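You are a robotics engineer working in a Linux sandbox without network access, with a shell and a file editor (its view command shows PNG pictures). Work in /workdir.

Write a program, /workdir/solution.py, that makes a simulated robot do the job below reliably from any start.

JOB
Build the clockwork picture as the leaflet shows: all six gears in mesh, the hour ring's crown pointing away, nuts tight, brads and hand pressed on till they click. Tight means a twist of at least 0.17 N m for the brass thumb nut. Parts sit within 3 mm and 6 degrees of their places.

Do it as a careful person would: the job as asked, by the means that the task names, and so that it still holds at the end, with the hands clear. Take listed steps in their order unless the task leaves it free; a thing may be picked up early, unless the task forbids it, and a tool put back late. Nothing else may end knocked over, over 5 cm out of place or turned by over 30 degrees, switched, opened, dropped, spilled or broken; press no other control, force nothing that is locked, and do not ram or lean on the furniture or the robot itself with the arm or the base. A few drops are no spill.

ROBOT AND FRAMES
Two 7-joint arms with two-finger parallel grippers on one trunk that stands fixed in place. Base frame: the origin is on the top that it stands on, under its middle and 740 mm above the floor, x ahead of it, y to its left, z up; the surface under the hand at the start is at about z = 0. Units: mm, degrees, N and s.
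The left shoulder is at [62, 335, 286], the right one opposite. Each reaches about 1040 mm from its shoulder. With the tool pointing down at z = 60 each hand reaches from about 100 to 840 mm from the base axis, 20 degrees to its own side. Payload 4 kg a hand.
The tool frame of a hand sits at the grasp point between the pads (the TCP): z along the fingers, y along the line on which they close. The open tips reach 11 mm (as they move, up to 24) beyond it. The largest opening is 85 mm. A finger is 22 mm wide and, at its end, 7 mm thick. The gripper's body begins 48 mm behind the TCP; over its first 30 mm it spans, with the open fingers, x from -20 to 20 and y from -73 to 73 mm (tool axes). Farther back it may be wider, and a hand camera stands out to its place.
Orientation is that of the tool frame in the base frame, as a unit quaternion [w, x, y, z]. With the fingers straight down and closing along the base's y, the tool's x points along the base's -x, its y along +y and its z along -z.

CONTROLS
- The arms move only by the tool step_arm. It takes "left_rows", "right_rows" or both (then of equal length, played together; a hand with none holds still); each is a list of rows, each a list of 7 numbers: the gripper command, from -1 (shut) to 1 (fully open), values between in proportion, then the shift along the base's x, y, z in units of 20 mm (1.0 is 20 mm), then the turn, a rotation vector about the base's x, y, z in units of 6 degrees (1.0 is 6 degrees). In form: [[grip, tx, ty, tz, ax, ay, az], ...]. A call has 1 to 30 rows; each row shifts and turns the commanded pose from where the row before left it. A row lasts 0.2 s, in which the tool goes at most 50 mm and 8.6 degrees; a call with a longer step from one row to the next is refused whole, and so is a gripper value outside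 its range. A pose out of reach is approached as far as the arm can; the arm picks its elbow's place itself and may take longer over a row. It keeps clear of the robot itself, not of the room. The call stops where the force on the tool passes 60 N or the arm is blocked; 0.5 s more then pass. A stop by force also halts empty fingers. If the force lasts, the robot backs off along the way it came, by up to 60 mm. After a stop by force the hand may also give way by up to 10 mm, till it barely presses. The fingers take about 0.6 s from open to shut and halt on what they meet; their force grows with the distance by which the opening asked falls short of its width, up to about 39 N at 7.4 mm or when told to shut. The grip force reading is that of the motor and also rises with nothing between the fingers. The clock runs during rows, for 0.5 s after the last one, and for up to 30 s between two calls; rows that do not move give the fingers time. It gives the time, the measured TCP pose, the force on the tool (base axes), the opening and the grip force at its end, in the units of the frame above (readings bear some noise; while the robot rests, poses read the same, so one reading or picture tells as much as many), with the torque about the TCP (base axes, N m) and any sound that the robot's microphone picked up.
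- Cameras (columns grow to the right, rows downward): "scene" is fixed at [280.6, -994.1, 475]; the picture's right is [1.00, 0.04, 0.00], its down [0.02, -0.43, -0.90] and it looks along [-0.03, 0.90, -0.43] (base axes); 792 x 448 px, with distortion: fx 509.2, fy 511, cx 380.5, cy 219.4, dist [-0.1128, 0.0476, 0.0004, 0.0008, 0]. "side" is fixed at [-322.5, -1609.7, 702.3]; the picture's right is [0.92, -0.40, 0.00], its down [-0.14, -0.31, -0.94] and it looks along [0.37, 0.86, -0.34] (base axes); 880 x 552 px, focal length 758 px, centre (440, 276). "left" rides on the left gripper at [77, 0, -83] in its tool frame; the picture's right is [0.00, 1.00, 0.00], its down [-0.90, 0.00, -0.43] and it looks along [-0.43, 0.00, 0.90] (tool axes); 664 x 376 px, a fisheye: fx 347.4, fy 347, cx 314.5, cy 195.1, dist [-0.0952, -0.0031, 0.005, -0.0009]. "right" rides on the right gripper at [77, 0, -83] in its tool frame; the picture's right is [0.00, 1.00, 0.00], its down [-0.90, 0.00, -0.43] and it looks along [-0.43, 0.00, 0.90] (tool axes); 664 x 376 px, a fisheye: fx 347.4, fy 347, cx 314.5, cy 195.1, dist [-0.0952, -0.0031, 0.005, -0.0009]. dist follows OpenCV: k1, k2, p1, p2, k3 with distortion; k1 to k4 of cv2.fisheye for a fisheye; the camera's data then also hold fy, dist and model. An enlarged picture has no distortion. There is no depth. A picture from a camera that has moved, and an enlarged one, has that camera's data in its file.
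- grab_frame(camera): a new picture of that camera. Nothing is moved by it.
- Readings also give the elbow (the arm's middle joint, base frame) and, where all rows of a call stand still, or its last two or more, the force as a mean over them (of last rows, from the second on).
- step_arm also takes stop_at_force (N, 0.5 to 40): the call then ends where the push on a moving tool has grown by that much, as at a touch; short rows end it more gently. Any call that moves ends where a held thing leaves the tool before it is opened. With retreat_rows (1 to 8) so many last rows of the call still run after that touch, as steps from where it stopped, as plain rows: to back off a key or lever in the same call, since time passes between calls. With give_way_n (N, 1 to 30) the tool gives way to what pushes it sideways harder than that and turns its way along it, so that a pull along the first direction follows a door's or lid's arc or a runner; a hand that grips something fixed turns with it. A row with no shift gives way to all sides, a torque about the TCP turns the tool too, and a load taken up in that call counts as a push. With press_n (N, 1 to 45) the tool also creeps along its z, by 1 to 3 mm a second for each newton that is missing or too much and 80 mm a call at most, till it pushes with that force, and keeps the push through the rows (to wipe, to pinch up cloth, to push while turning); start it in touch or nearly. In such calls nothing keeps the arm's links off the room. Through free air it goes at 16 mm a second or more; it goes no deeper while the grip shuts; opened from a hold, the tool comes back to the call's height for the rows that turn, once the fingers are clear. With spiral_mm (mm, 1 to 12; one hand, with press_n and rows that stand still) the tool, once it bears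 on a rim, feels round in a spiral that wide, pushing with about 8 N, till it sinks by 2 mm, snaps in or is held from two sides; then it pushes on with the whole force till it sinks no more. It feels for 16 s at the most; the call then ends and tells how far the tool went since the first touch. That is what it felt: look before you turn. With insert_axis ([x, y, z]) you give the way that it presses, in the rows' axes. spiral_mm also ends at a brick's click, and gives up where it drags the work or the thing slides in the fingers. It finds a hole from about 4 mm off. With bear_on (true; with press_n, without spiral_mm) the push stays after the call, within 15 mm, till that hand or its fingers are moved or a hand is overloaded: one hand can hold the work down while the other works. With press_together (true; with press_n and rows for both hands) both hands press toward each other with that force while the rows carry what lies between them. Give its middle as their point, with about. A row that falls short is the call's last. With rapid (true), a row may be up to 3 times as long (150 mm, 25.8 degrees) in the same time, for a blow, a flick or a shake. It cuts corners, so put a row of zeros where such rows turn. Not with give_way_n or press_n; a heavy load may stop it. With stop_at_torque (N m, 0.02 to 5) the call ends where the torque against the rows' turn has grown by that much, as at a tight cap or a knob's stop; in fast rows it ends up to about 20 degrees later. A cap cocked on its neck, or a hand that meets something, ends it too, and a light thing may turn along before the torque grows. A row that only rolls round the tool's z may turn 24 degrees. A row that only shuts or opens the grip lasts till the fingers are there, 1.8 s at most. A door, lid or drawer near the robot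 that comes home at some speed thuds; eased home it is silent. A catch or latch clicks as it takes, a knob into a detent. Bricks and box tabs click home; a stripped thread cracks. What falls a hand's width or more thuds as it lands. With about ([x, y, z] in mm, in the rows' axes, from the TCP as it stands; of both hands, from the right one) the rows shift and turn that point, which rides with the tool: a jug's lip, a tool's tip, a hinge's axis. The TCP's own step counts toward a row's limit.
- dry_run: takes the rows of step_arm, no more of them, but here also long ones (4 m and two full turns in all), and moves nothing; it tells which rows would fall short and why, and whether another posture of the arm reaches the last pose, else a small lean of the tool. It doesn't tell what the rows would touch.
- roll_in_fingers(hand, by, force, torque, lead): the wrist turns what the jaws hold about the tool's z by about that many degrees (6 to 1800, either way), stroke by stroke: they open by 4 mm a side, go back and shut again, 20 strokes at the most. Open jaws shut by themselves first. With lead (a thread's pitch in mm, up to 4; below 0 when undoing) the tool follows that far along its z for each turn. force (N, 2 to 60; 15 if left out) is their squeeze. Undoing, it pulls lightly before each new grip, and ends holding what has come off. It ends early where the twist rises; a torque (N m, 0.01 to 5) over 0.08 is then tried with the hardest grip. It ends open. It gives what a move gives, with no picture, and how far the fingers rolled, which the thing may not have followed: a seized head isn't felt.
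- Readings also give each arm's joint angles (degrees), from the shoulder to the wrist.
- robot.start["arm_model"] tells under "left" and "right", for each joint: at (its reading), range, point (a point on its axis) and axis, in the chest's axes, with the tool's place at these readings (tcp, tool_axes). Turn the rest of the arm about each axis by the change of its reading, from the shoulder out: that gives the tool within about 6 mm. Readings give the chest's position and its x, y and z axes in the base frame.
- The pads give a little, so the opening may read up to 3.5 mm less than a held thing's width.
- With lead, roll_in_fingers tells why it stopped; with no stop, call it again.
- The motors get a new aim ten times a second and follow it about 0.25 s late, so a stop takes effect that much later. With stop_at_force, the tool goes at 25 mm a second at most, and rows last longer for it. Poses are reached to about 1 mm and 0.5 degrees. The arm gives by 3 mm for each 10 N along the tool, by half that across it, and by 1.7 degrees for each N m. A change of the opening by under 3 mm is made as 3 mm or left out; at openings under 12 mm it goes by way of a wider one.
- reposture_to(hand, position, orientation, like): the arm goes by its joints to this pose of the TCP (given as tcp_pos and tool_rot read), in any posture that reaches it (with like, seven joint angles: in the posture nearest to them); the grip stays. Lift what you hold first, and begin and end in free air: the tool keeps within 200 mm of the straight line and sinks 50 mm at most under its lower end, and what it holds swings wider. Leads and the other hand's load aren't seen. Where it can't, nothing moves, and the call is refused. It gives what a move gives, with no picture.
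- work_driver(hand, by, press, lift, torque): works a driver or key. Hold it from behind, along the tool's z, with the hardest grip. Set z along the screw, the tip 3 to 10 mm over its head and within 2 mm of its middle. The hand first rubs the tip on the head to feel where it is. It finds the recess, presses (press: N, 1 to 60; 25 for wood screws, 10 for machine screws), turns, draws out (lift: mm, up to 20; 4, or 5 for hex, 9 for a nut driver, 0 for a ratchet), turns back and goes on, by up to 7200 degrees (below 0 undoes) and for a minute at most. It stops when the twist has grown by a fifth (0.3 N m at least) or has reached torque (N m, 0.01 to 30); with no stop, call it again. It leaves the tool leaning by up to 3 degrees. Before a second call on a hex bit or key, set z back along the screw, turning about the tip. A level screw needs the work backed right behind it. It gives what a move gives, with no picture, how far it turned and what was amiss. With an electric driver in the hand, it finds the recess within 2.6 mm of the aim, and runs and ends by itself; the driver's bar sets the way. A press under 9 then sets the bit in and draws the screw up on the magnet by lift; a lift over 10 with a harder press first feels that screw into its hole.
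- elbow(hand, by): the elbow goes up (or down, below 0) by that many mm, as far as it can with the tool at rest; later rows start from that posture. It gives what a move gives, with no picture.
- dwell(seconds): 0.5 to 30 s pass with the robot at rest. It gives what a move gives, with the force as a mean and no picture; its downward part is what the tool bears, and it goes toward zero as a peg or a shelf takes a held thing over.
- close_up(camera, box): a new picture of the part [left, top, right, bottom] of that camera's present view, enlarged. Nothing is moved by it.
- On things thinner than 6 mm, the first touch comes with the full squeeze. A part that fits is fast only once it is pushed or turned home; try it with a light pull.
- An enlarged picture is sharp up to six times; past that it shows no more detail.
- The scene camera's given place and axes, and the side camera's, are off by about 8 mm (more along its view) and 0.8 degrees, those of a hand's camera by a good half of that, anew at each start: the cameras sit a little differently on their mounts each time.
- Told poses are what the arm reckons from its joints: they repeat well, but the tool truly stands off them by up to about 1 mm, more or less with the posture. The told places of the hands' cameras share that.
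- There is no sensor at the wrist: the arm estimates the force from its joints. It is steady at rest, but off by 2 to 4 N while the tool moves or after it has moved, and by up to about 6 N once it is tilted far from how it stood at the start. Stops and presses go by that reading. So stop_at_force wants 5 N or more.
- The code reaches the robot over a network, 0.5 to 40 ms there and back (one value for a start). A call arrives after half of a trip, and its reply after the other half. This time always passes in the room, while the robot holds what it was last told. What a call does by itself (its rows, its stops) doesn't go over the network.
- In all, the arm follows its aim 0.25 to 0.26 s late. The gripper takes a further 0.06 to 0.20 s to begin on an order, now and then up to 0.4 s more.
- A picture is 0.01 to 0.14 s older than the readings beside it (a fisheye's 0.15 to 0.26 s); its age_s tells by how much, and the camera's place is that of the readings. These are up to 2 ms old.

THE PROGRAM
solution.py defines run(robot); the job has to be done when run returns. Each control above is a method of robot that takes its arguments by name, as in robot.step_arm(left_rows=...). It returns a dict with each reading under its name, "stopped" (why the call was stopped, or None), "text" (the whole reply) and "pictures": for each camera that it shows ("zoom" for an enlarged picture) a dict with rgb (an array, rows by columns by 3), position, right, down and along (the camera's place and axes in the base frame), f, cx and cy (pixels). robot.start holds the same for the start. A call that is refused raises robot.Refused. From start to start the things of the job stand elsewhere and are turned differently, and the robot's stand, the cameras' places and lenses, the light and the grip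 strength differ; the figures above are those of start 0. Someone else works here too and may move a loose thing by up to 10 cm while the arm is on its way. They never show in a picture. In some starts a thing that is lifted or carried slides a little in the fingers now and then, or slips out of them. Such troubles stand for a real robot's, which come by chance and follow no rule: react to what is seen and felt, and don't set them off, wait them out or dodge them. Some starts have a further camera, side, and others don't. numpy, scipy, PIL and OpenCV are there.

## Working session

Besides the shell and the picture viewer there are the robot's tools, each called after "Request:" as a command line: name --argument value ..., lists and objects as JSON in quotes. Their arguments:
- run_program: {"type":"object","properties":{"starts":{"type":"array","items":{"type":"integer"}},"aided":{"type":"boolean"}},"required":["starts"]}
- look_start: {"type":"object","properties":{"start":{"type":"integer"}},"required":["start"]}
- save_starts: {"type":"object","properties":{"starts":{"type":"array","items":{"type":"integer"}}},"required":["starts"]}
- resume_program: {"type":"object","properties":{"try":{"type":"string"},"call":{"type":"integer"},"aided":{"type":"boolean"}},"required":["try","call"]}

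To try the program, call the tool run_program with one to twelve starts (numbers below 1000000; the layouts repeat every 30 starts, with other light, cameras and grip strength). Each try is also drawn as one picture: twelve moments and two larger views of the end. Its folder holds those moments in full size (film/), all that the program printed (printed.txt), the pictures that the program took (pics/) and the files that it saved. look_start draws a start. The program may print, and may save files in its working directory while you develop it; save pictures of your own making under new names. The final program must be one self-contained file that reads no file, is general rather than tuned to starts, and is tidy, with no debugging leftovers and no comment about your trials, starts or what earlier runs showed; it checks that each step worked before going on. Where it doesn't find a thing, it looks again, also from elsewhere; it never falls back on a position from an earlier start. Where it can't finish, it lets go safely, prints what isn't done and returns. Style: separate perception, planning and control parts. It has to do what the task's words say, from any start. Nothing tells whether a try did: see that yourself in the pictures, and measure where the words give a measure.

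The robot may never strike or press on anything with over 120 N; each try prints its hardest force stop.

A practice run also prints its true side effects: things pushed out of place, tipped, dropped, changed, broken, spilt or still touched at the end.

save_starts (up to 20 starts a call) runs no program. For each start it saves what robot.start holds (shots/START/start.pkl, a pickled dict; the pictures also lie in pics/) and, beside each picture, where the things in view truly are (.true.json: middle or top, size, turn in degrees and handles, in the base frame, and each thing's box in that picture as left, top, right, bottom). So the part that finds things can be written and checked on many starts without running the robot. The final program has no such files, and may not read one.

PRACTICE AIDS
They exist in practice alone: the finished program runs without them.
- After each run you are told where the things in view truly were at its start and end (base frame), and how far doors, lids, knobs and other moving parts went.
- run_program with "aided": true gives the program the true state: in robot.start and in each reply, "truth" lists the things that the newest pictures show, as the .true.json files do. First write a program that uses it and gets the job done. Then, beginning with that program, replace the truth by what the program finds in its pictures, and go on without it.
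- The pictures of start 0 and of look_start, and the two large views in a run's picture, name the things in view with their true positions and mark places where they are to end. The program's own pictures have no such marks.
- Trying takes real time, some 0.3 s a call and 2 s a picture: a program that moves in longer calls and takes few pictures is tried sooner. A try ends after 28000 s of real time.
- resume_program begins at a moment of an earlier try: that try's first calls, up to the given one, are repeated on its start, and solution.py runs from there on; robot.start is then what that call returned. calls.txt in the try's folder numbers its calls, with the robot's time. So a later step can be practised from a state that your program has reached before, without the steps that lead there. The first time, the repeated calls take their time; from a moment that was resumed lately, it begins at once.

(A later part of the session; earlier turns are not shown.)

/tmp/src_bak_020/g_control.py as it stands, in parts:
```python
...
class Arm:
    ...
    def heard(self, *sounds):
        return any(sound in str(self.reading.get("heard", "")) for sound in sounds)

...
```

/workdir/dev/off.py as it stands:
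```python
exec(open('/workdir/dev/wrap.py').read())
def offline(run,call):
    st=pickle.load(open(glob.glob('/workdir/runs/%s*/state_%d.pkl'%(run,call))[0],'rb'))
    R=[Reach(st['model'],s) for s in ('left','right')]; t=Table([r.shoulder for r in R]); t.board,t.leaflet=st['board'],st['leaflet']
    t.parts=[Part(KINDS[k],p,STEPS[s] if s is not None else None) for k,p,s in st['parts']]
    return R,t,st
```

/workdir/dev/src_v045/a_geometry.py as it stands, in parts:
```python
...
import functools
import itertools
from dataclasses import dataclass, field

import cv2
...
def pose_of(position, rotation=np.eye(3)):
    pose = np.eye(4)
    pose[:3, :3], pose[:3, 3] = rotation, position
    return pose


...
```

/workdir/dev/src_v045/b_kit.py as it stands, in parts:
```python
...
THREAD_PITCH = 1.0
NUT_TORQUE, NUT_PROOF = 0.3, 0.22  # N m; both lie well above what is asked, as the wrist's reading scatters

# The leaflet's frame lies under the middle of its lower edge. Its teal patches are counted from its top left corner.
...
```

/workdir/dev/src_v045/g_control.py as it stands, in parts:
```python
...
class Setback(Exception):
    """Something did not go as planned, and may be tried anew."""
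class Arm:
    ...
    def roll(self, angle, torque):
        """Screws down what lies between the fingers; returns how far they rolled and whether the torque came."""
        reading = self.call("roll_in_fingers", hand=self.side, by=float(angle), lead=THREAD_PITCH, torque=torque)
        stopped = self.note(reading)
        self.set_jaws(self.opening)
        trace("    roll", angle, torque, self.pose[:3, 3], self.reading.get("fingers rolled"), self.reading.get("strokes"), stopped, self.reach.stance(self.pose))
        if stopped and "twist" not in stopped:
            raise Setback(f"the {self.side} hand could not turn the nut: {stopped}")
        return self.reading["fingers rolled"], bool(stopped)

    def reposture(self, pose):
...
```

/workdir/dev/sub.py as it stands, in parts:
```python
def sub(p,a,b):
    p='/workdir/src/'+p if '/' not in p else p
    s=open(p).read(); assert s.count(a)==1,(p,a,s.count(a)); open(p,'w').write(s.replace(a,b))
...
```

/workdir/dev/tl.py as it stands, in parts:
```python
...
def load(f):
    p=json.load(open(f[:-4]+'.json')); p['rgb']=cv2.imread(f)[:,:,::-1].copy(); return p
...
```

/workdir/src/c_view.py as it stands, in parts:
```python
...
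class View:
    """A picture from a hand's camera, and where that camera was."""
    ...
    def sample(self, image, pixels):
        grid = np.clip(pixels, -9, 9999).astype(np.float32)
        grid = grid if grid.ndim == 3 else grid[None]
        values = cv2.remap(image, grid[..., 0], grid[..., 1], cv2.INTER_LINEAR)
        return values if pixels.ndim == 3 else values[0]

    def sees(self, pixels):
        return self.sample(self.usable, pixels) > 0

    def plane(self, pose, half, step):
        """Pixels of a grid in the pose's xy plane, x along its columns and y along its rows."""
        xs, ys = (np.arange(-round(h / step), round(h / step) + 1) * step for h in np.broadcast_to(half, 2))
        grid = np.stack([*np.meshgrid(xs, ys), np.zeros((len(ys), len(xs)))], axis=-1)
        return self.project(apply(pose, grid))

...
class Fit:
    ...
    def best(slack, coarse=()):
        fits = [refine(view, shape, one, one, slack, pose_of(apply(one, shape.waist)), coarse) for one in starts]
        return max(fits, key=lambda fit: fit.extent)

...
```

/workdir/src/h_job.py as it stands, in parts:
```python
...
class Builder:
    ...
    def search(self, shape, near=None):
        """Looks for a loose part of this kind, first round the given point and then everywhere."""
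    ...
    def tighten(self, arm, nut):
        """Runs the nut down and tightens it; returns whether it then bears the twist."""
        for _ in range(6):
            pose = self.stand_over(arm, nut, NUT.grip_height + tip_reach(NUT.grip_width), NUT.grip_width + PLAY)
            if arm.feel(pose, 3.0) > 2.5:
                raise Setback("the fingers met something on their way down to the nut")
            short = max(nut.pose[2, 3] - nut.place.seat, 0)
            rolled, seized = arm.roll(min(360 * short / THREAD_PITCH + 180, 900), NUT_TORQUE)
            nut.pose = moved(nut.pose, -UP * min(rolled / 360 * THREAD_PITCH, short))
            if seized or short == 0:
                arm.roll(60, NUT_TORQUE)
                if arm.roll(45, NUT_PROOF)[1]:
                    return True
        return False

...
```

Request:
run_program --starts '[133,150,151,153,154,155,156,157,159,165,167]' --aided true

```text
start 133: the program ran to its end; ended at 1414 s after 508 calls; force stops 0; side effects: none; picture: runs/046_start133/film.png
truly, at the start (base frame, mm): largest brass gear middle [229.0, 30.0, 14.0], turned -13.0 degrees; large pewter gear middle [414.0, -474.0, 7.0], turned 1.0 degrees; smallest copper gear middle [451.0, 168.0, 7.0], turned 129.0 degrees; medium brass gear middle [178.0, -460.0, 7.0], turned 58.0 degrees; small pewter gear middle [305.0, -472.0, 7.0], turned -56.0 degrees; broad copper gear middle [198.0, -322.0, 7.0], turned -94.0 degrees; copper spacer middle [424.0, -144.0, 7.0], turned -151.0 degrees; copper spacer middle [327.0, 102.0, 7.0], turned 123.0 degrees; hour ring middle [216.0, 158.0, 12.0], turned 2.0 degrees; enamel brad middle [423.0, -254.0, 6.0], turned 117.0 degrees; enamel brad middle [331.0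, -585.0, 6.0], turned 11.0 degrees; enamel brad middle [53.0, -542.0, 6.0], turned -179.0 degrees; enamel brad middle [48.0, -184.0, 6.0], turned 102.0 degrees; enamel brad middle [381.0, 163.0, 6.0], turned -36.0 degrees; brass thumb nut middle [133.0, -195.0, 7.0], turned -54.0 degrees; brass thumb nut middle [138.0, -37.0, 7.0], turned -118.0 degrees
truly, at the end (base frame, mm): largest brass gear middle [265.0, -78.0, 34.0], turned -48.0 degrees; large pewter gear middle [278.0, -135.0, 27.0], turned 98.0 degrees; smallest copper gear middle [242.0, -159.0, 27.0], turned 117.0 degrees; medium brass gear middle [232.0, -195.0, 27.0], turned 159.0 degrees; small pewter gear middle [271.0, -207.0, 27.0], turned 0.0 degrees; broad copper gear middle [296.0, -241.0, 27.0], turned -58.0 degrees; copper spacer middle [212.0, -78.0, 25.0], turned 2.0 degrees; copper spacer middle [319.0, -78.0, 25.0], turned -87.0 degrees; hour ring middle [272.0, -78.0, 34.0], turned -90.0 degrees; enamel brad middle [232.0, -195.0, 40.0], turned -135.0 degrees; enamel brad middle [270.0, -207.0, 40.0], turned -90.0 degrees; enamel brad middle [297.0, -241.0, 40.0], turned 31.0 degrees; enamel brad middle [242.0, -159.0, 40.0], turned -15.0 degrees; enamel brad middle [277.0, -135.0, 40.0], turned 45.0 degrees; brass thumb nut middle [212.0, -78.0, 44.0], turned -119.0 degrees; brass thumb nut middle [318.0, -78.0, 44.0], turned -34.0 degrees
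[139] Setback: the large pewter gear has moved
[239] Setback: the enamel brad has moved
[264] Setback: the enamel brad has moved
[389] Setback: the copper spacer has moved
[508] DONE 17

start 150: the program ran to its end; ended at 1375 s after 498 calls; force stops 0; side effects: none; picture: runs/046_start150/film.png
truly, at the start (base frame, mm): largest brass gear middle [492.0, 262.0, 14.0], turned -48.0 degrees; large pewter gear middle [414.0, -395.0, 7.0], turned -113.0 degrees; smallest copper gear middle [270.0, 344.0, 7.0], turned -70.0 degrees; medium brass gear middle [321.0, -429.0, 7.0], turned -7.0 degrees; small pewter gear middle [482.0, -475.0, 7.0], turned -10.0 degrees; broad copper gear middle [123.0, -430.0, 7.0], turned -154.0 degrees; copper spacer middle [366.0, 150.0, 7.0], turned -83.0 degrees; copper spacer middle [390.0, 237.0, 7.0], turned -121.0 degrees; hour ring middle [268.0, 202.0, 12.0], turned -1.0 degrees; enamel brad middle [243.0, -365.0, 6.0], turned -154.0 degrees; enamel brad middle [107.0, -207.0, 6.0], turned -25.0 degrees; enamel brad middle [300.0, -288.0, 6.0], turned -11.0 degrees; enamel brad middle [195.0, -236.0, 6.0], turned -177.0 degrees; enamel brad middle [419.0, 89.0, 6.0], turned -128.0 degrees; brass thumb nut middle [154.0, -18.0, 7.0], turned -128.0 degrees; brass thumb nut middle [128.0, 163.0, 7.0], turned 22.0 degrees
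truly, at the end (base frame, mm): largest brass gear middle [315.0, -28.0, 34.0], turned 3.0 degrees; large pewter gear middle [327.0, -84.0, 27.0], turned 62.0 degrees; smallest copper gear middle [292.0, -109.0, 27.0], turned -103.0 degrees; medium brass gear middle [282.0, -145.0, 27.0], turned -17.0 degrees; small pewter gear middle [320.0, -157.0, 27.0], turned 146.0 degrees; broad copper gear middle [347.0, -191.0, 27.0], turned -77.0 degrees; copper spacer middle [261.0, -28.0, 25.0], turned 43.0 degrees; copper spacer middle [367.0, -27.0, 25.0], turned -18.0 degrees; hour ring middle [321.0, -28.0, 34.0], turned -89.0 degrees; enamel brad middle [347.0, -191.0, 40.0], turned -59.0 degrees; enamel brad middle [292.0, -109.0, 40.0], turned -119.0 degrees; enamel brad middle [320.0, -157.0, 40.0], turned 105.0 degrees; enamel brad middle [282.0, -145.0, 40.0], turned 166.0 degrees; enamel brad middle [327.0, -85.0, 40.0], turned -30.0 degrees; brass thumb nut middle [367.0, -28.0, 44.0], turned 138.0 degrees; brass thumb nut middle [261.0, -28.0, 44.0], turned -107.0 degrees
[131] Setback: the right arm did not get there: stopped in row 4 (right hand): the held thing left the tool; the commanded pose is now t
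[498] DONE 17

start 151: the program ran to its end; ended at 1346 s after 495 calls; force stops 0; side effects: none; picture: runs/046_start151/film.png
truly, at the start (base frame, mm): largest brass gear middle [428.0, 315.0, 14.0], turned -140.0 degrees; large pewter gear middle [582.0, -130.0, 7.0], turned 47.0 degrees; smallest copper gear middle [279.0, 269.0, 7.0], turned -83.0 degrees; medium brass gear middle [389.0, -339.0, 7.0], turned -51.0 degrees; small pewter gear middle [256.0, -272.0, 7.0], turned 90.0 degrees; broad copper gear middle [327.0, -115.0, 7.0], turned -92.0 degrees; copper spacer middle [117.0, 224.0, 7.0], turned 29.0 degrees; copper spacer middle [421.0, 499.0, 7.0], turned 176.0 degrees; hour ring middle [257.0, 406.0, 12.0], turned -11.0 degrees; enamel brad middle [475.0, -15.0, 6.0], turned 158.0 degrees; enamel brad middle [228.0, -394.0, 6.0], turned -7.0 degrees; enamel brad middle [251.0, -109.0, 6.0], turned -120.0 degrees; enamel brad middle [224.0, -64.0, 6.0], turned -168.0 degrees; enamel brad middle [351.0, 404.0, 6.0], turned -12.0 degrees; brass thumb nut middle [126.0, 137.0, 7.0], turned -127.0 degrees; brass thumb nut middle [403.0, 425.0, 7.0], turned 59.0 degrees
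truly, at the end (base frame, mm): largest brass gear middle [315.0, 172.0, 34.0], turned -129.0 degrees; large pewter gear middle [327.0, 115.0, 27.0], turned 169.0 degrees; smallest copper gear middle [292.0, 91.0, 27.0], turned -116.0 degrees; medium brass gear middle [282.0, 55.0, 27.0], turned -5.0 degrees; small pewter gear middle [320.0, 42.0, 27.0], turned -137.0 degrees; broad copper gear middle [347.0, 9.0, 27.0], turned 69.0 degrees; copper spacer middle [262.0, 171.0, 25.0], turned 61.0 degrees; copper spacer middle [367.0, 173.0, 25.0], turned -121.0 degrees; hour ring middle [321.0, 172.0, 34.0], turned -90.0 degrees; enamel brad middle [320.0, 43.0, 40.0], turned -120.0 degrees; enamel brad middle [347.0, 9.0, 40.0], turned 0.0 degrees; enamel brad middle [282.0, 55.0, 40.0], turned -15.0 degrees; enamel brad middle [327.0, 115.0, 40.0], turned 166.0 degrees; enamel brad middle [292.0, 91.0, 40.0], turned 30.0 degrees; brass thumb nut middle [262.0, 172.0, 44.0], turned 89.0 degrees; brass thumb nut middle [368.0, 172.0, 44.0], turned 89.0 degrees
[228] Setback: the fingers missed the enamel brad
[234] Setback: the enamel brad was not where it had been
[495] DONE 17

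start 153: the program ran to its end; ended at 1546 s after 581 calls; force stops 0; side effects: none; picture: runs/046_start153/film.png
truly, at the start (base frame, mm): largest brass gear middle [360.0, 576.0, 14.0], turned -99.0 degrees; large pewter gear middle [208.0, -111.0, 7.0], turned -30.0 degrees; smallest copper gear middle [148.0, 310.0, 7.0], turned 156.0 degrees; medium brass gear middle [29.0, -151.0, 7.0], turned 118.0 degrees; small pewter gear middle [171.0, -280.0, 7.0], turned -78.0 degrees; broad copper gear middle [304.0, -103.0, 7.0], turned -27.0 degrees; copper spacer middle [278.0, 338.0, 7.0], turned -31.0 degrees; copper spacer middle [98.0, 402.0, 7.0], turned -4.0 degrees; hour ring middle [219.0, 451.0, 12.0], turned 2.0 degrees; enamel brad middle [279.0, -178.0, 6.0], turned -165.0 degrees; enamel brad middle [498.0, -51.0, 6.0], turned 175.0 degrees; enamel brad middle [46.0, -242.0, 6.0], turned -48.0 degrees; enamel brad middle [148.0, 22.0, 6.0], turned -15.0 degrees; enamel brad middle [325.0, 434.0, 6.0], turned 163.0 degrees; brass thumb nut middle [115.0, 137.0, 7.0], turned -94.0 degrees; brass thumb nut middle [390.0, 466.0, 7.0], turned -165.0 degrees
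truly, at the end (base frame, mm): largest brass gear middle [265.0, 223.0, 34.0], turned -147.0 degrees; large pewter gear middle [277.0, 166.0, 27.0], turned 48.0 degrees; smallest copper gear middle [242.0, 141.0, 27.0], turned 172.0 degrees; medium brass gear middle [233.0, 105.0, 27.0], turned -136.0 degrees; small pewter gear middle [271.0, 93.0, 27.0], turned -105.0 degrees; broad copper gear middle [297.0, 60.0, 27.0], turned 111.0 degrees; copper spacer middle [318.0, 222.0, 25.0], turned 92.0 degrees; copper spacer middle [212.0, 222.0, 25.0], turned -139.0 degrees; hour ring middle [272.0, 223.0, 34.0], turned -90.0 degrees; enamel brad middle [232.0, 105.0, 40.0], turned -45.0 degrees; enamel brad middle [270.0, 93.0, 40.0], turned 30.0 degrees; enamel brad middle [297.0, 59.0, 40.0], turned -90.0 degrees; enamel brad middle [277.0, 166.0, 40.0], turned 91.0 degrees; enamel brad middle [242.0, 141.0, 40.0], turned 180.0 degrees; brass thumb nut middle [212.0, 222.0, 44.0], turned 134.0 degrees; brass thumb nut middle [318.0, 222.0, 44.0], turned -107.0 degrees
[185] Setback: the fingers missed the smallest copper gear
[192] Setback: the smallest copper gear was not where it had been
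[338] Setback: the right arm did not get there: stopped in row 12 (right hand): the held thing left the tool; the commanded pose is now 
[581] DONE 17

start 154: the program ran to its end; ended at 1385 s after 508 calls; force stops 0; side effects: none; picture: runs/046_start154/film.png
truly, at the start (base frame, mm): largest brass gear middle [144.0, 25.0, 14.0], turned -136.0 degrees; large pewter gear middle [128.0, -456.0, 7.0], turned -116.0 degrees; smallest copper gear middle [292.0, 184.0, 7.0], turned -169.0 degrees; medium brass gear middle [121.0, -136.0, 7.0], turned -94.0 degrees; small pewter gear middle [316.0, -327.0, 7.0], turned 108.0 degrees; broad copper gear middle [311.0, -218.0, 7.0], turned -31.0 degrees; copper spacer middle [233.0, 199.0, 7.0], turned 161.0 degrees; copper spacer middle [400.0, 352.0, 7.0], turned -95.0 degrees; hour ring middle [265.0, 302.0, 12.0], turned 0.0 degrees; enamel brad middle [300.0, -390.0, 6.0], turned -167.0 degrees; enamel brad middle [164.0, -55.0, 6.0], turned -39.0 degrees; enamel brad middle [460.0, -170.0, 6.0], turned 146.0 degrees; enamel brad middle [447.0, 30.0, 6.0], turned -123.0 degrees; enamel brad middle [169.0, 369.0, 6.0], turned 131.0 degrees; brass thumb nut middle [318.0, 486.0, 7.0], turned 3.0 degrees; brass thumb nut middle [364.0, 198.0, 7.0], turned 39.0 degrees
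truly, at the end (base frame, mm): largest brass gear middle [315.0, 73.0, 34.0], turned -145.0 degrees; large pewter gear middle [327.0, 16.0, 27.0], turned -117.0 degrees; smallest copper gear middle [292.0, -9.0, 27.0], turned -68.0 degrees; medium brass gear middle [282.0, -45.0, 27.0], turned -93.0 degrees; small pewter gear middle [320.0, -57.0, 27.0], turned 145.0 degrees; broad copper gear middle [346.0, -91.0, 27.0], turned 104.0 degrees; copper spacer middle [263.0, 73.0, 25.0], turned -154.0 degrees; copper spacer middle [368.0, 72.0, 25.0], turned -56.0 degrees; hour ring middle [322.0, 73.0, 34.0], turned -90.0 degrees; enamel brad middle [320.0, -57.0, 40.0], turned 60.0 degrees; enamel brad middle [327.0, 16.0, 40.0], turned -91.0 degrees; enamel brad middle [292.0, -9.0, 40.0], turned 60.0 degrees; enamel brad middle [282.0, -44.0, 40.0], turned -60.0 degrees; enamel brad middle [346.0, -91.0, 40.0], turned -105.0 degrees; brass thumb nut middle [262.0, 73.0, 44.0], turned -13.0 degrees; brass thumb nut middle [368.0, 72.0, 44.0], turned 104.0 degrees
[508] DONE 17

start 155: the program ran to its end; ended at 1301 s after 489 calls; force stops 0; side effects: none; picture: runs/046_start155/film.png
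truly, at the start (base frame, mm): largest brass gear middle [379.0, 222.0, 14.0], turned -81.0 degrees; large pewter gear middle [90.0, -144.0, 7.0], turned -116.0 degrees; smallest copper gear middle [428.0, 346.0, 7.0], turned -20.0 degrees; medium brass gear middle [230.0, -214.0, 7.0], turned -69.0 degrees; small pewter gear middle [251.0, -308.0, 7.0], turned 92.0 degrees; broad copper gear middle [370.0, -278.0, 7.0], turned 116.0 degrees; copper spacer middle [251.0, 455.0, 7.0], turned -99.0 degrees; copper spacer middle [139.0, 221.0, 7.0], turned -174.0 degrees; hour ring middle [265.0, 302.0, 12.0], turned 0.0 degrees; enamel brad middle [147.0, -278.0, 6.0], turned 82.0 degrees; enamel brad middle [161.0, 15.0, 6.0], turned -141.0 degrees; enamel brad middle [429.0, -173.0, 6.0], turned -99.0 degrees; enamel brad middle [536.0, -311.0, 6.0], turned -20.0 degrees; enamel brad middle [580.0, 272.0, 6.0], turned -33.0 degrees; brass thumb nut middle [364.0, 340.0, 7.0], turned 176.0 degrees; brass thumb nut middle [271.0, 177.0, 7.0], turned 108.0 degrees
truly, at the end (base frame, mm): largest brass gear middle [316.0, 73.0, 34.0], turned -117.0 degrees; large pewter gear middle [328.0, 16.0, 27.0], turned -82.0 degrees; smallest copper gear middle [293.0, -9.0, 27.0], turned -93.0 degrees; medium brass gear middle [283.0, -44.0, 27.0], turned -55.0 degrees; small pewter gear middle [321.0, -57.0, 27.0], turned -140.0 degrees; broad copper gear middle [347.0, -90.0, 27.0], turned -155.0 degrees; copper spacer middle [263.0, 73.0, 25.0], turned 115.0 degrees; copper spacer middle [369.0, 72.0, 25.0], turned -157.0 degrees; hour ring middle [322.0, 73.0, 34.0], turned -90.0 degrees; enamel brad middle [347.0, -90.0, 40.0], turned -75.0 degrees; enamel brad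 middle [328.0, 16.0, 40.0], turned -150.0 degrees; enamel brad middle [292.0, -9.0, 40.0], turned -165.0 degrees; enamel brad middle [283.0, -44.0, 40.0], turned -106.0 degrees; enamel brad middle [321.0, -57.0, 40.0], turned 45.0 degrees; brass thumb nut middle [263.0, 73.0, 44.0], turned 168.0 degrees; brass thumb nut middle [369.0, 73.0, 44.0], turned 61.0 degrees
[114] Setback: the fingers missed the largest brass gear
[120] Setback: the largest brass gear was not where it had been
[489] DONE 17

start 156: the program ran to its end; ended at 1371 s after 487 calls; force stops 0; side effects: none; picture: runs/046_start156/film.png
truly, at the start (base frame, mm): largest brass gear middle [393.0, 180.0, 14.0], turned 87.0 degrees; large pewter gear middle [130.0, -422.0, 7.0], turned -96.0 degrees; smallest copper gear middle [478.0, 289.0, 7.0], turned 115.0 degrees; medium brass gear middle [284.0, -259.0, 7.0], turned -104.0 degrees; small pewter gear middle [102.0, -225.0, 7.0], turned 19.0 degrees; broad copper gear middle [415.0, -400.0, 7.0], turned -42.0 degrees; copper spacer middle [97.0, 62.0, 7.0], turned -79.0 degrees; copper spacer middle [407.0, 397.0, 7.0], turned -131.0 degrees; hour ring middle [265.0, 302.0, 12.0], turned 0.0 degrees; enamel brad middle [155.0, -121.0, 6.0], turned -3.0 degrees; enamel brad middle [107.0, -113.0, 6.0], turned 136.0 degrees; enamel brad middle [242.0, -187.0, 6.0], turned -6.0 degrees; enamel brad middle [152.0, -41.0, 6.0], turned 146.0 degrees; enamel brad middle [438.0, -8.0, 6.0], turned -83.0 degrees; brass thumb nut middle [183.0, 14.0, 7.0], turned -132.0 degrees; brass thumb nut middle [159.0, 327.0, 7.0], turned -108.0 degrees
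truly, at the end (base frame, mm): largest brass gear middle [315.0, 72.0, 34.0], turned 60.0 degrees; large pewter gear middle [327.0, 15.0, 27.0], turned 178.0 degrees; smallest copper gear middle [292.0, -10.0, 27.0], turned 84.0 degrees; medium brass gear middle [283.0, -45.0, 27.0], turned -48.0 degrees; small pewter gear middle [321.0, -58.0, 27.0], turned -58.0 degrees; broad copper gear middle [347.0, -91.0, 27.0], turned 166.0 degrees; copper spacer middle [262.0, 71.0, 25.0], turned -78.0 degrees; copper spacer middle [368.0, 72.0, 25.0], turned -23.0 degrees; hour ring middle [322.0, 72.0, 34.0], turned -90.0 degrees; enamel brad middle [282.0, -45.0, 40.0], turned 105.0 degrees; enamel brad middle [292.0, -10.0, 40.0], turned 120.0 degrees; enamel brad middle [347.0, -91.0, 40.0], turned 90.0 degrees; enamel brad middle [327.0, 15.0, 40.0], turned -105.0 degrees; enamel brad middle [320.0, -57.0, 40.0], turned 136.0 degrees; brass thumb nut middle [368.0, 72.0, 44.0], turned -162.0 degrees; brass thumb nut middle [262.0, 72.0, 44.0], turned 27.0 degrees
[487] DONE 17

start 157: the program ran to its end; ended at 1344 s after 497 calls; force stops 0; side effects: none; picture: runs/046_start157/film.png
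truly, at the start (base frame, mm): largest brass gear middle [398.0, 126.0, 14.0], turned 49.0 degrees; large pewter gear middle [373.0, -683.0, 7.0], turned 83.0 degrees; smallest copper gear middle [602.0, 37.0, 7.0], turned 88.0 degrees; medium brass gear middle [250.0, -622.0, 7.0], turned 119.0 degrees; small pewter gear middle [488.0, -581.0, 7.0], turned -46.0 degrees; broad copper gear middle [276.0, -406.0, 7.0], turned 96.0 degrees; copper spacer middle [117.0, 9.0, 7.0], turned -137.0 degrees; copper spacer middle [117.0, -35.0, 7.0], turned 13.0 degrees; hour ring middle [265.0, 102.0, 12.0], turned 0.0 degrees; enamel brad middle [207.0, -293.0, 6.0], turned -171.0 degrees; enamel brad middle [151.0, -420.0, 6.0], turned -148.0 degrees; enamel brad middle [195.0, -553.0, 6.0], turned -131.0 degrees; enamel brad middle [542.0, -508.0, 6.0], turned -65.0 degrees; enamel brad middle [234.0, -22.0, 6.0], turned -105.0 degrees; brass thumb nut middle [389.0, -7.0, 7.0], turned 51.0 degrees; brass thumb nut middle [135.0, 202.0, 7.0], turned -14.0 degrees
truly, at the end (base frame, mm): largest brass gear middle [316.0, -128.0, 34.0], turned 143.0 degrees; large pewter gear middle [328.0, -184.0, 27.0], turned -95.0 degrees; smallest copper gear middle [292.0, -209.0, 27.0], turned 69.0 degrees; medium brass gear middle [282.0, -244.0, 27.0], turned -62.0 degrees; small pewter gear middle [320.0, -257.0, 27.0], turned -41.0 degrees; broad copper gear middle [346.0, -291.0, 27.0], turned -5.0 degrees; copper spacer middle [262.0, -127.0, 25.0], turned 57.0 degrees; copper spacer middle [369.0, -128.0, 25.0], turned 57.0 degrees; hour ring middle [323.0, -127.0, 34.0], turned -90.0 degrees; enamel brad middle [292.0, -209.0, 40.0], turned 120.0 degrees; enamel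 brad middle [346.0, -291.0, 40.0], turned 135.0 degrees; enamel brad middle [320.0, -257.0, 40.0], turned -60.0 degrees; enamel brad middle [282.0, -244.0, 40.0], turned 119.0 degrees; enamel brad middle [327.0, -184.0, 40.0], turned -30.0 degrees; brass thumb nut middle [369.0, -128.0, 44.0], turned 61.0 degrees; brass thumb nut middle [263.0, -127.0, 44.0], turned -176.0 degrees
[497] DONE 17

start 159: the program ran to its end; ended at 1248 s after 469 calls; force stops 0; side effects: none; picture: runs/046_start159/film.png
truly, at the start (base frame, mm): largest brass gear middle [438.0, 314.0, 14.0], turned -81.0 degrees; large pewter gear middle [151.0, -51.0, 7.0], turned 126.0 degrees; smallest copper gear middle [381.0, 392.0, 7.0], turned -176.0 degrees; medium brass gear middle [218.0, -300.0, 7.0], turned -157.0 degrees; small pewter gear middle [335.0, -163.0, 7.0], turned 58.0 degrees; broad copper gear middle [483.0, -220.0, 7.0], turned 103.0 degrees; copper spacer middle [145.0, 208.0, 7.0], turned 88.0 degrees; copper spacer middle [165.0, 140.0, 7.0], turned -166.0 degrees; hour ring middle [270.0, 403.0, 12.0], turned -7.0 degrees; enamel brad middle [198.0, 133.0, 6.0], turned 2.0 degrees; enamel brad middle [407.0, -160.0, 6.0], turned 80.0 degrees; enamel brad middle [32.0, -108.0, 6.0], turned 120.0 degrees; enamel brad middle [335.0, -320.0, 6.0], turned 48.0 degrees; enamel brad middle [496.0, 446.0, 6.0], turned -145.0 degrees; brass thumb nut middle [425.0, 230.0, 7.0], turned -161.0 degrees; brass thumb nut middle [265.0, 265.0, 7.0], turned -24.0 degrees
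truly, at the end (base frame, mm): largest brass gear middle [314.0, 172.0, 34.0], turned 19.0 degrees; large pewter gear middle [327.0, 116.0, 27.0], turned -136.0 degrees; smallest copper gear middle [292.0, 91.0, 27.0], turned -179.0 degrees; medium brass gear middle [283.0, 55.0, 27.0], turned -166.0 degrees; small pewter gear middle [321.0, 43.0, 27.0], turned 143.0 degrees; broad copper gear middle [348.0, 10.0, 27.0], turned -96.0 degrees; copper spacer middle [262.0, 171.0, 25.0], turned -75.0 degrees; copper spacer middle [368.0, 173.0, 25.0], turned -1.0 degrees; hour ring middle [321.0, 173.0, 34.0], turned -89.0 degrees; enamel brad middle [283.0, 55.0, 40.0], turned 75.0 degrees; enamel brad middle [327.0, 116.0, 40.0], turned 76.0 degrees; enamel brad middle [321.0, 43.0, 40.0], turned 105.0 degrees; enamel brad middle [348.0, 10.0, 40.0], turned -180.0 degrees; enamel brad middle [292.0, 91.0, 40.0], turned -149.0 degrees; brass thumb nut middle [367.0, 173.0, 44.0], turned 153.0 degrees; brass thumb nut middle [261.0, 172.0, 44.0], turned -89.0 degrees
[130] Setback: the fingers missed the large pewter gear
[136] Setback: the large pewter gear was not where it had been
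[214] Setback: the broad copper gear stopped 2.5 mm short of its seat
[469] DONE 17

start 165: the program ran to its end; ended at 1436 s after 514 calls; force stops 0; side effects: none; picture: runs/046_start165/film.png
truly, at the start (base frame, mm): largest brass gear middle [398.0, 212.0, 14.0], turned 107.0 degrees; large pewter gear middle [115.0, -465.0, 7.0], turned -59.0 degrees; smallest copper gear middle [502.0, 49.0, 7.0], turned 46.0 degrees; medium brass gear middle [251.0, -645.0, 7.0], turned -173.0 degrees; small pewter gear middle [532.0, -513.0, 7.0], turned 147.0 degrees; broad copper gear middle [378.0, -590.0, 7.0], turned 86.0 degrees; copper spacer middle [157.0, -149.0, 7.0], turned -89.0 degrees; copper spacer middle [146.0, -53.0, 7.0], turned 77.0 degrees; hour ring middle [265.0, 102.0, 12.0], turned 0.0 degrees; enamel brad middle [167.0, -592.0, 6.0], turned 137.0 degrees; enamel brad middle [312.0, -477.0, 6.0], turned 114.0 degrees; enamel brad middle [353.0, -522.0, 6.0], turned 159.0 degrees; enamel brad middle [188.0, -419.0, 6.0], turned -30.0 degrees; enamel brad middle [286.0, 225.0, 6.0], turned 157.0 degrees; brass thumb nut middle [208.0, -114.0, 7.0], turned -87.0 degrees; brass thumb nut middle [136.0, 146.0, 7.0], turned -97.0 degrees
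truly, at the end (base frame, mm): largest brass gear middle [315.0, -128.0, 34.0], turned -176.0 degrees; large pewter gear middle [327.0, -184.0, 27.0], turned 42.0 degrees; smallest copper gear middle [292.0, -209.0, 27.0], turned 41.0 degrees; medium brass gear middle [282.0, -245.0, 27.0], turned 112.0 degrees; small pewter gear middle [320.0, -257.0, 27.0], turned -125.0 degrees; broad copper gear middle [346.0, -291.0, 27.0], turned 171.0 degrees; copper spacer middle [261.0, -128.0, 25.0], turned 77.0 degrees; copper spacer middle [368.0, -128.0, 25.0], turned -118.0 degrees; hour ring middle [321.0, -128.0, 34.0], turned -90.0 degrees; enamel brad middle [282.0, -244.0, 40.0], turned -15.0 degrees; enamel brad middle [292.0, -209.0, 40.0], turned -165.0 degrees; enamel brad middle [327.0, -184.0, 40.0], turned -15.0 degrees; enamel brad middle [347.0, -290.0, 40.0], turned -105.0 degrees; enamel brad middle [320.0, -257.0, 40.0], turned 165.0 degrees; brass thumb nut middle [262.0, -128.0, 44.0], turned -148.0 degrees; brass thumb nut middle [368.0, -127.0, 44.0], turned 90.0 degrees
[121] Setback: the fingers missed the largest brass gear
[127] Setback: the largest brass gear was not where it had been
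[483] Setback: the left hand could not turn the nut: it turns too hard, or the strokes slip, at about 0.29 N m
[514] DONE 17

start 167: the program ran to its end; ended at 1378 s after 527 calls; force stops 0; side effects: none; picture: runs/046_start167/film.png
truly, at the start (base frame, mm): largest brass gear middle [281.0, 234.0, 14.0], turned -38.0 degrees; large pewter gear middle [1.0, -198.0, 7.0], turned -170.0 degrees; smallest copper gear middle [96.0, 452.0, 7.0], turned -85.0 degrees; medium brass gear middle [28.0, -95.0, 7.0], turned 154.0 degrees; small pewter gear middle [103.0, -428.0, 7.0], turned -163.0 degrees; broad copper gear middle [283.0, -199.0, 7.0], turned 162.0 degrees; copper spacer middle [186.0, 164.0, 7.0], turned 74.0 degrees; copper spacer middle [85.0, 186.0, 7.0], turned 40.0 degrees; hour ring middle [165.0, 302.0, 12.0], turned 0.0 degrees; enamel brad middle [83.0, -37.0, 6.0], turned -107.0 degrees; enamel brad middle [199.0, -209.0, 6.0], turned -159.0 degrees; enamel brad middle [330.0, 7.0, 6.0], turned 177.0 degrees; enamel brad middle [262.0, -414.0, 6.0], turned -172.0 degrees; enamel brad middle [408.0, 337.0, 6.0], turned -155.0 degrees; brass thumb nut middle [385.0, 288.0, 7.0], turned -36.0 degrees; brass thumb nut middle [35.0, 136.0, 7.0], turned 6.0 degrees
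truly, at the end (base frame, mm): largest brass gear middle [214.0, 72.0, 34.0], turned -141.0 degrees; large pewter gear middle [227.0, 16.0, 27.0], turned -96.0 degrees; smallest copper gear middle [192.0, -9.0, 27.0], turned -142.0 degrees; medium brass gear middle [182.0, -44.0, 27.0], turned -167.0 degrees; small pewter gear middle [220.0, -56.0, 27.0], turned -66.0 degrees; broad copper gear middle [247.0, -90.0, 27.0], turned -123.0 degrees; copper spacer middle [267.0, 72.0, 25.0], turned -16.0 degrees; copper spacer middle [161.0, 72.0, 25.0], turned -122.0 degrees; hour ring middle [221.0, 73.0, 34.0], turned -90.0 degrees; enamel brad middle [247.0, -90.0, 40.0], turned 151.0 degrees; enamel brad middle [182.0, -44.0, 40.0], turned -45.0 degrees; enamel brad middle [191.0, -9.0, 40.0], turned -105.0 degrees; enamel brad middle [220.0, -57.0, 40.0], turned -119.0 degrees; enamel brad middle [227.0, 16.0, 40.0], turned 136.0 degrees; brass thumb nut middle [267.0, 73.0, 44.0], turned 16.0 degrees; brass thumb nut middle [161.0, 72.0, 44.0], turned -89.0 degrees
[332] Setback: the fingers missed the enamel brad
[339] Setback: the enamel brad was not where it had been
[527] DONE 17
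```

```bash
cd /workdir && awk -F'[][]' '$2>=200 && $2<=226' runs/046_start159/trace.txt | cut -c1-230; echo; awk -F'[][]' '$2>=452 && $2<=496' runs/046_start165/trace.txt | cut -c1-230
```

```text
[200]   board [315.33 100.52  18.    -0.01  -0.01   0.06]
[201]   seat [-0.11 -0.18 -0.57  0.16  0.08  0.04] 0.9 0.89
[201] == step 5 broad copper gear t 365.0
[203]   lies broad copper gear right [ 483.49 -219.91   -0.06    0.05   -0.     -9.01] 0.94 0.94 [  14.61  437.67   56.1  -103.72    0.02]
[205]     feel [-0.1   0.02 -0.04] [0.3, -0.6, -1.2] None
[206]   opening 15.7 [-0.1   0.02  0.06]
[207]   held [-0.08 -0.09 31.96] [ 0.11  0.16  0.03 -0.06 -0.08 -0.02] 0.91 0.56
[210]   board [315.65 100.5   17.88   0.05  -0.01   0.  ]
[211]   held [ 0.03  0.06 31.99] [ 0.14  0.08  0.26 -0.02  0.17 -0.26] 0.92 0.57
[213]     feel [-0.19 -0.26  4.74] [0.2, -1.2, -0.6] stopped in row 22 (right hand): the force on the tool changed by as mu
[214]   spiral 2.54 [ 1.31 -1.16] None
[214]   short 2.54
[214] Setback: the broad copper gear stopped 2.5 mm short of its seat
[214] == setback t 407.5
[218]   board [315.94  99.88  18.14   0.08  -0.     0.37]
[219]   held [ 0.17  0.15 32.25] [ 0.25 -0.07 -0.89  0.31  1.24 -9.99] 0.91 0.53
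[221]     feel [ 0.01 -0.2   0.63] [-1.9, -0.9, 0.6] None
[221]   short -0.37
[224]   board [315.73  99.7   17.97   0.04  -0.04   0.38]
[225]   seat [-0.04 -0.25 -0.31  0.12  0.04 -0.29] 0.91 0.89
[225] == step 6 enamel brad t 420.4

[452]     roll 900 0.3 [ 367.9 -129.1   66.5] 760.0 5 None [ 32.94 365.24  90.69 141.56   0.21]
[453]     feel [ 0.29 -0.12 -0.76] [1.3, -0.7, -0.1] None
[454]     roll 761.09 0.3 [ 367.9 -128.5   64.9] 501.0 6 the twist at the wrist rose to the torque asked for [  32.93  366.74   89.09 -149.59    0.38]
[455]     roll 60 0.3 [ 367.6 -129.    65. ] 60.0 1 None [ 32.95 365.15  89.19 150.15   0.24]
[456]     roll 45 0.22 [ 367.8 -129.    65.1] 45.0 1 None [ 32.9  365.45  89.29 160.2    0.28]
[457]     feel [-0.51 -0.22 -0.07] [0.0, 0.0, 1.1] None
[458]     roll 260.09 0.3 [ 367.2 -128.1   64.7] 207.0 4 the twist at the wrist rose to the torque asked for [ 33.17 368.42  88.9  -71.71   0.22]
[459]     roll 60 0.3 [ 367.7 -128.5   64.7] 60.0 2 None [ 33.06 367.02  88.9  -94.4    0.22]
[460]     roll 45 0.22 [ 367.5 -128.5   64.6] 0.0 2 the twist at the wrist rose to the torque asked for [ 33.17 366.58  88.8  -95.43   0.12]
[462]   board [ 315.21 -200.61   18.16   -0.     -0.05    0.3 ]
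[463]   seat [-0.08  0.2   0.49 -0.3  -0.02 -0.57] 0.98 0.98
[463] == step 15 brass thumb nut t 1125.6
[466]   lies brass thumb nut left [ 207.97 -113.08    0.07    0.      0.01    2.83] 1.0 1.0 [-71.5  468.12  51.67  54.45  -0.  ]
[468]     feel [-0.37  0.28 -0.12] [2.0, 1.1, 2.6] None
[469]   opening 24.8 [-0.37  0.28 -0.02]
[470]   held [ 0.56  0.25 27.42] [-0.07 -0.32  0.03  0.03 -0.    0.19] 1.0 0.8
[473]   board [ 315.12 -199.71   18.11    0.07   -0.09    0.2 ]
[474]   held [ 0.49 -0.07 27.45] [ 0.08 -0.11 -0.13  0.05 -0.24 -0.09] 1.0 0.8
[476]     feel [ 0.15 -0.16  6.97] [-0.5, 1.6, 3.0] stopped in row 14 (left hand): the force on the tool changed by as muc
[476]   short 5.97
[478]     feel [ 0.24 -0.09  0.06] [0.6, 1.7, 1.0] None
[479]     roll 900 0.3 [ 261.2 -128.4   70. ] 900.0 6 None [ -66.46  498.45   94.19 -179.21    0.39]
[480]     feel [ 0.24 -0.79  0.06] [-0.5, 1.9, 1.0] None
[481]     roll 900 0.3 [ 260.2 -127.4   66.1] 900.0 6 None [ -66.32  499.72   90.3  -179.76   -0.1 ]
[482]     feel [0.14 0.01 0.76] [-0.7, 0.6, 1.2] None
[483]     roll 570.68 0.3 [ 260.8 -127.4   66. ] 340.0 4 it turns too hard, or the strokes slip, at about 0.29 N m [-66.1  499.97  90.2  169.09  -0.04]
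[483] Setback: the left hand could not turn the nut: it turns too hard, or the strokes slip, at about 0.29 N m
[483] == setback t 1331.2
[484]     feel [-0.36  0.21  0.36] [0.2, 0.9, 2.0] None
[485]     roll 570.68 0.3 [ 261.4 -126.9   65.8] 190.0 4 the twist at the wrist rose to the torque asked for [-66.23 500.6   90.   -29.36   0.24]
[486]     roll 60 0.3 [ 261.3 -126.8   65.7] 60.0 1 None [-66.21 499.1   89.9  -88.96   0.  ]
[487]     roll 45 0.22 [ 261.7 -127.    65.7] 2.0 2 the twist at the wrist rose to the torque asked for [-66.34 499.72  89.9  -96.3    0.24]
[489]   board [ 314.35 -199.12   18.01    0.09    0.02    0.14]
[490]   seat [ 0.08 -0.15  0.44  0.23  0.04  1.34] 0.97 0.97
[490] == step 16 clock hand t 1389.5
[493]   lies clock hand left [ 189.39 -336.09   -0.01    0.01   -0.04   71.11] 0.84 0.84 [-78.95 680.04  51.09 130.05  -0.03]
[495]     feel [ 0.62  0.21 -0.79] [0.3, -0.2, 2.3] None
[496]   opening 15.8 [ 0.72  0.11 -0.59]
```

```bash
cd /workdir && cat runs/04[2-6]*/trace.txt | grep heard | sed 's/^\[[0-9]*\]//' | sort | uniq -c; for d in runs/04[56]*; do echo $d $(grep -c "heard.*\(snap\|click\)" $d/trace.txt) $(grep "roll 45" $d/trace.txt | awk '{for(i=1;i<=NF;i++) if($i ~ /\]$/ && i>2){print $(i+1); break}}' | tr '\n' ' '); done; cat dev/ends.py
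```

```text
    132      heard snap
runs/045_start122 6 0.0 15.0
runs/045_start128 6 1.0 0.0
runs/045_start130 6 1.0 1.0
runs/045_start131 6 1.0 1.0
runs/045_start132 6 1.0 45.0 1.0
runs/045_start133 0
runs/045_start134 6 31.0 45.0 10.0
runs/045_start136 6 0.0 0.0
runs/045_start138 6 1.0 1.0
runs/045_start139 6 0.0 1.0
runs/046_start133 6 1.0 41.0
runs/046_start150 6 0.0 45.0 1.0
runs/046_start151 6 0.0 45.0 20.0
runs/046_start153 6 0.0 2.0
runs/046_start154 6 45.0 2.0 16.0
runs/046_start155 6 15.0 16.0
runs/046_start156 6 0.0 45.0 1.0
runs/046_start157 6 1.0 2.0
runs/046_start159 6 1.0 1.0
runs/046_start165 6 45.0 0.0 2.0
runs/046_start167 6 1.0 14.0
exec(open('/workdir/dev/tl.py').read())
# last board close-up of each try, flattened at the height of the ring, +x upwards; and the hand's measured bearing
ims=[]
for run in sys.argv[1:]:
    fs=sorted(glob.glob(f'/workdir/runs/{run}/pics/*zoom.png'),key=lambda f:int(f.split('/')[-1].split('_')[0]))
    wide,near=View(load(fs[-2]),np.eye(4)),View(load(fs[-1]),np.eye(4))
    ray=near.pose[:3,:3]@np.r_[(np.array(near.rgb.shape[1::-1])/2-near.centre)/near.focal,1]
    c=near.eye+ray*(44-near.eye[2])/ray[2]
    gs=[match(near,HAND,upright([*c[:2],z],yaw),40,22) for z in (35,42,49) for yaw in range(0,360,45)]
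    fit=max((refine(near,HAND,g,g,(3,3,8,2,2,30)) for g in gs),key=lambda f:f.extent)
    print(run,'hand bearing %.1f lean %.1f quality %.2f'%(yaw_of(fit.pose),lean_of(fit.pose),fit.quality))
    frame=pose_of([*(fit.pose[:2,3]+[0,-70]),37],np.array([[0,-1,0],[-1,0,0],[0,0,-1.]]))
    im=wide.sample(wide.rgb,wide.plane(frame,(135,88),0.55)); cv2.putText(im,run[4:],(4,16),0,0.55,(255,255,0),1); ims.append(im)
while len(ims)%3: ims.append(ims[0]*0)
cv2.imwrite('/workdir/pics/m.png',np.vstack([np.hstack(ims[i:i+3]) for i in range(0,len(ims),3)])[:,:,::-1])
```

```bash
cd /workdir && cat runs/*/trace.txt | grep " roll " | sed -E 's/^.*\] [-0-9.]+ [0-9]+ //; s/\[.*//' | sort | uniq -c; grep -h "nut" runs/*/printed.txt | grep -i setback | sed -E 's/^\[[0-9]+\] //' | cut -c1-120 | sort | uniq -c | sort -rn | head -20
```

```text
    208 None 
      1 it turns too hard, or the strokes slip, at about 0.29 N m 
    180 the twist at the wrist rose to the torque asked for 
      8 Setback: the nut does not come tight
      7 Setback: the brass thumb nut was not where it had been
      7 Setback: the brass thumb nut is out of reach
      4 <run_path>.Setback: the brass thumb nut could not be fitted
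      1 Setback: the right hand could not turn the nut: it turns too hard, or the strokes slip, at about 0.28 N m
      1 Setback: the left hand could not turn the nut: it turns too hard, or the strokes slip, at about 0.29 N m
      1 Setback: the brass thumb nut has moved
      1 Setback: the brass thumb nut cannot be brought to its place
      1 <run_path>.Setback: the brass thumb nut was not where it had been
```

```bash
cd /workdir && python - <<'E'
exec(open('dev/sub.py').read())
sub('a_geometry.py',"import itertools\n","import itertools\nimport re\n")
sub('g_control.py','''returns how far they rolled and whether the torque came."""''','''returns how far they rolled and the twist that stopped them."""''')
sub('g_control.py','''        if stopped and "twist" not in stopped:
            raise Setback(f"the {self.side} hand could not turn the nut: {stopped}")
        return self.reading["fingers rolled"], bool(stopped)
''','''        utmost = re.search(r"at about ([\\d.]+) N m", stopped or "")
        if stopped and not utmost and "twist" not in stopped:
            raise Setback(f"the {self.side} hand could not turn the nut: {stopped}")
        return reading["fingers rolled"], float(utmost[1]) if utmost else torque if stopped else 0.0
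''')
sub('h_job.py','''            rolled, seized = arm.roll(''','''            rolled, twist = arm.roll(''')
sub('h_job.py','''            if seized or short == 0:''','''            if twist or short == 0:''')
sub('h_job.py','''                if arm.roll(45, NUT_PROOF)[1]:''','''                if arm.roll(45, NUT_PROOF)[1] > NUT_TIGHT:''')
sub('b_kit.py','''NUT_TORQUE, NUT_PROOF = 0.3, 0.22  # N m; both lie well above what is asked, as the wrist's reading scatters
''','''NUT_TIGHT = 0.17  # N m
NUT_TORQUE, NUT_PROOF = 0.3, 0.22  # to tighten and to test with: well above that, as the wrist's reading scatters
''')
E
grep -n "def tighten" -A16 src/h_job.py
```

```text
406:    def tighten(self, arm, nut):
407-        """Runs the nut down and tightens it; returns whether it then bears the twist."""
408-        for _ in range(6):
409-            pose = self.stand_over(arm, nut, NUT.grip_height + tip_reach(NUT.grip_width), NUT.grip_width + PLAY)
410-            if arm.feel(pose, 3.0) > 2.5:
411-                raise Setback("the fingers met something on their way down to the nut")
412-            short = max(nut.pose[2, 3] - nut.place.seat, 0)
413-            rolled, twist = arm.roll(min(360 * short / THREAD_PITCH + 180, 900), NUT_TORQUE)
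414-            nut.pose = moved(nut.pose, -UP * min(rolled / 360 * THREAD_PITCH, short))
415-            if twist or short == 0:
416-                arm.roll(60, NUT_TORQUE)
417-                if arm.roll(45, NUT_PROOF)[1] > NUT_TIGHT:
418-                    return True
419-        return False
420-
421-    def mount(self, place):
422-        """Brings a part onto its pin and lets go of it."""
```

```bash
cd /workdir && cat dev/leaf.py | head -30; ls shots; ls pics
```

```text
exec(open('dev/tl.py').read())
import pickle
log=pickle.load(open('runs/010_start6/log.pkl','rb'))
V=[]
for side,st,pose,op,p,t in log:
    v=View(p,np.eye(4))
    for b in finger_bodies(op): v.hide(apply(pose,b))
    V.append(v)
def face(x,y,yaw,lean):
    # columns: to the reader's right (-y), rows: downwards
    R=turn(UP*yaw); up=R@[np.sin(np.radians(lean)),0,np.cos(np.radians(lean))]; right=R@[0,-1,0]
    return pose_of(np.array([x,y,0])+up*150,np.c_[right,-up,np.cross(right,-up)])
def cost(q,show=False):
    F=face(*q); ims=[];ms=[]
    for i in (1,2,3,4,8,9,10):
        px=V[i].plane(F,(220,170),1 if show else 3); im=V[i].sample(cv2.GaussianBlur(V[i].tone,(0,0),0.5 if show else 1.5),px); m=V[i].sees(px)
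        ims.append(im if not show else V[i].sample(V[i].rgb,px)); ms.append(m)
    if show: return ims
    g=[(a[...,0]-a[...,0][m].mean())/a[...,0][m].std() for a,m in zip(ims,ms)]
    c=0;n=0; inner=np.zeros_like(ms[0]); inner[12:-10,18:-18]=1
    for i in range(len(g)):
        for j in range(i):
            m=ms[i]&ms[j]&inner; c+=((g[i]-g[j])[m]**2).sum(); n+=m.sum()
    return c/n
from scipy.optimize import minimize
best=min(((cost(q),q) for q in itertools.product(range(450,530,12),[50],range(-15,16,5),[25,32,39])))
print(best); r=minimize(cost,best[1],method='Nelder-Mead',options=dict(initial_simplex=np.array(best[1])+np.vstack([np.zeros(4),np.diag([5,0.01,2,2])]))); print(r.x,r.fun)
ims=cost(r.x,True); sheet(ims[:6],3,660)
0
1
2
3
4
5
6
7
8
9
m.png
m2.png
n.png
```

```bash
cd /workdir && cat > dev/t22.py <<'E'
exec(open('/workdir/dev/off.py').read())
slope = np.array([np.sin(np.radians(LEAFLET_LEAN)), 0, np.cos(np.radians(LEAFLET_LEAN))])
face = pose_of(slope * LEAFLET_LENGTH / 2 - [LEAFLET_FOOT, 0, 0], np.c_[[0, -1, 0], -slope, np.cross([0, 1, 0], slope)])
ims=[]
for run in sys.argv[1:]:
    d='/workdir/runs/'+run; st=pickle.load(open(sorted(glob.glob(d+'/state_*.pkl'))[0],'rb')); best=(0,None)
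    for k,side in enumerate(('left','right')):
        for f in glob.glob(d+'/pics/*_%s.png'%side):
            v=View(load(f),st['arms'][k][0]); px=v.plane(st['leaflet']@face,(210,150),6)
            area=np.abs(np.cross(np.dstack([np.gradient(px,axis=0),0*px[...,0]]),np.dstack([np.gradient(px,axis=1),0*px[...,0]]))[...,2])
            s=(np.sqrt(area)**.5*v.sees(px)).mean()
            if s>best[0]: best=(s,v)
    v=best[1]; ims.append(v.sample(v.rgb,v.plane(st['leaflet']@face,(210,150),0.9)))
cv2.imwrite('/workdir/pics/m.png',np.vstack([np.hstack(ims[i:i+3]) for i in range(0,len(ims),3)])[:,:,::-1])
E
python dev/t22.py 045_start130 045_start132 045_start136 046_start151 046_start165 046_start167
```

```text
(no output)
```

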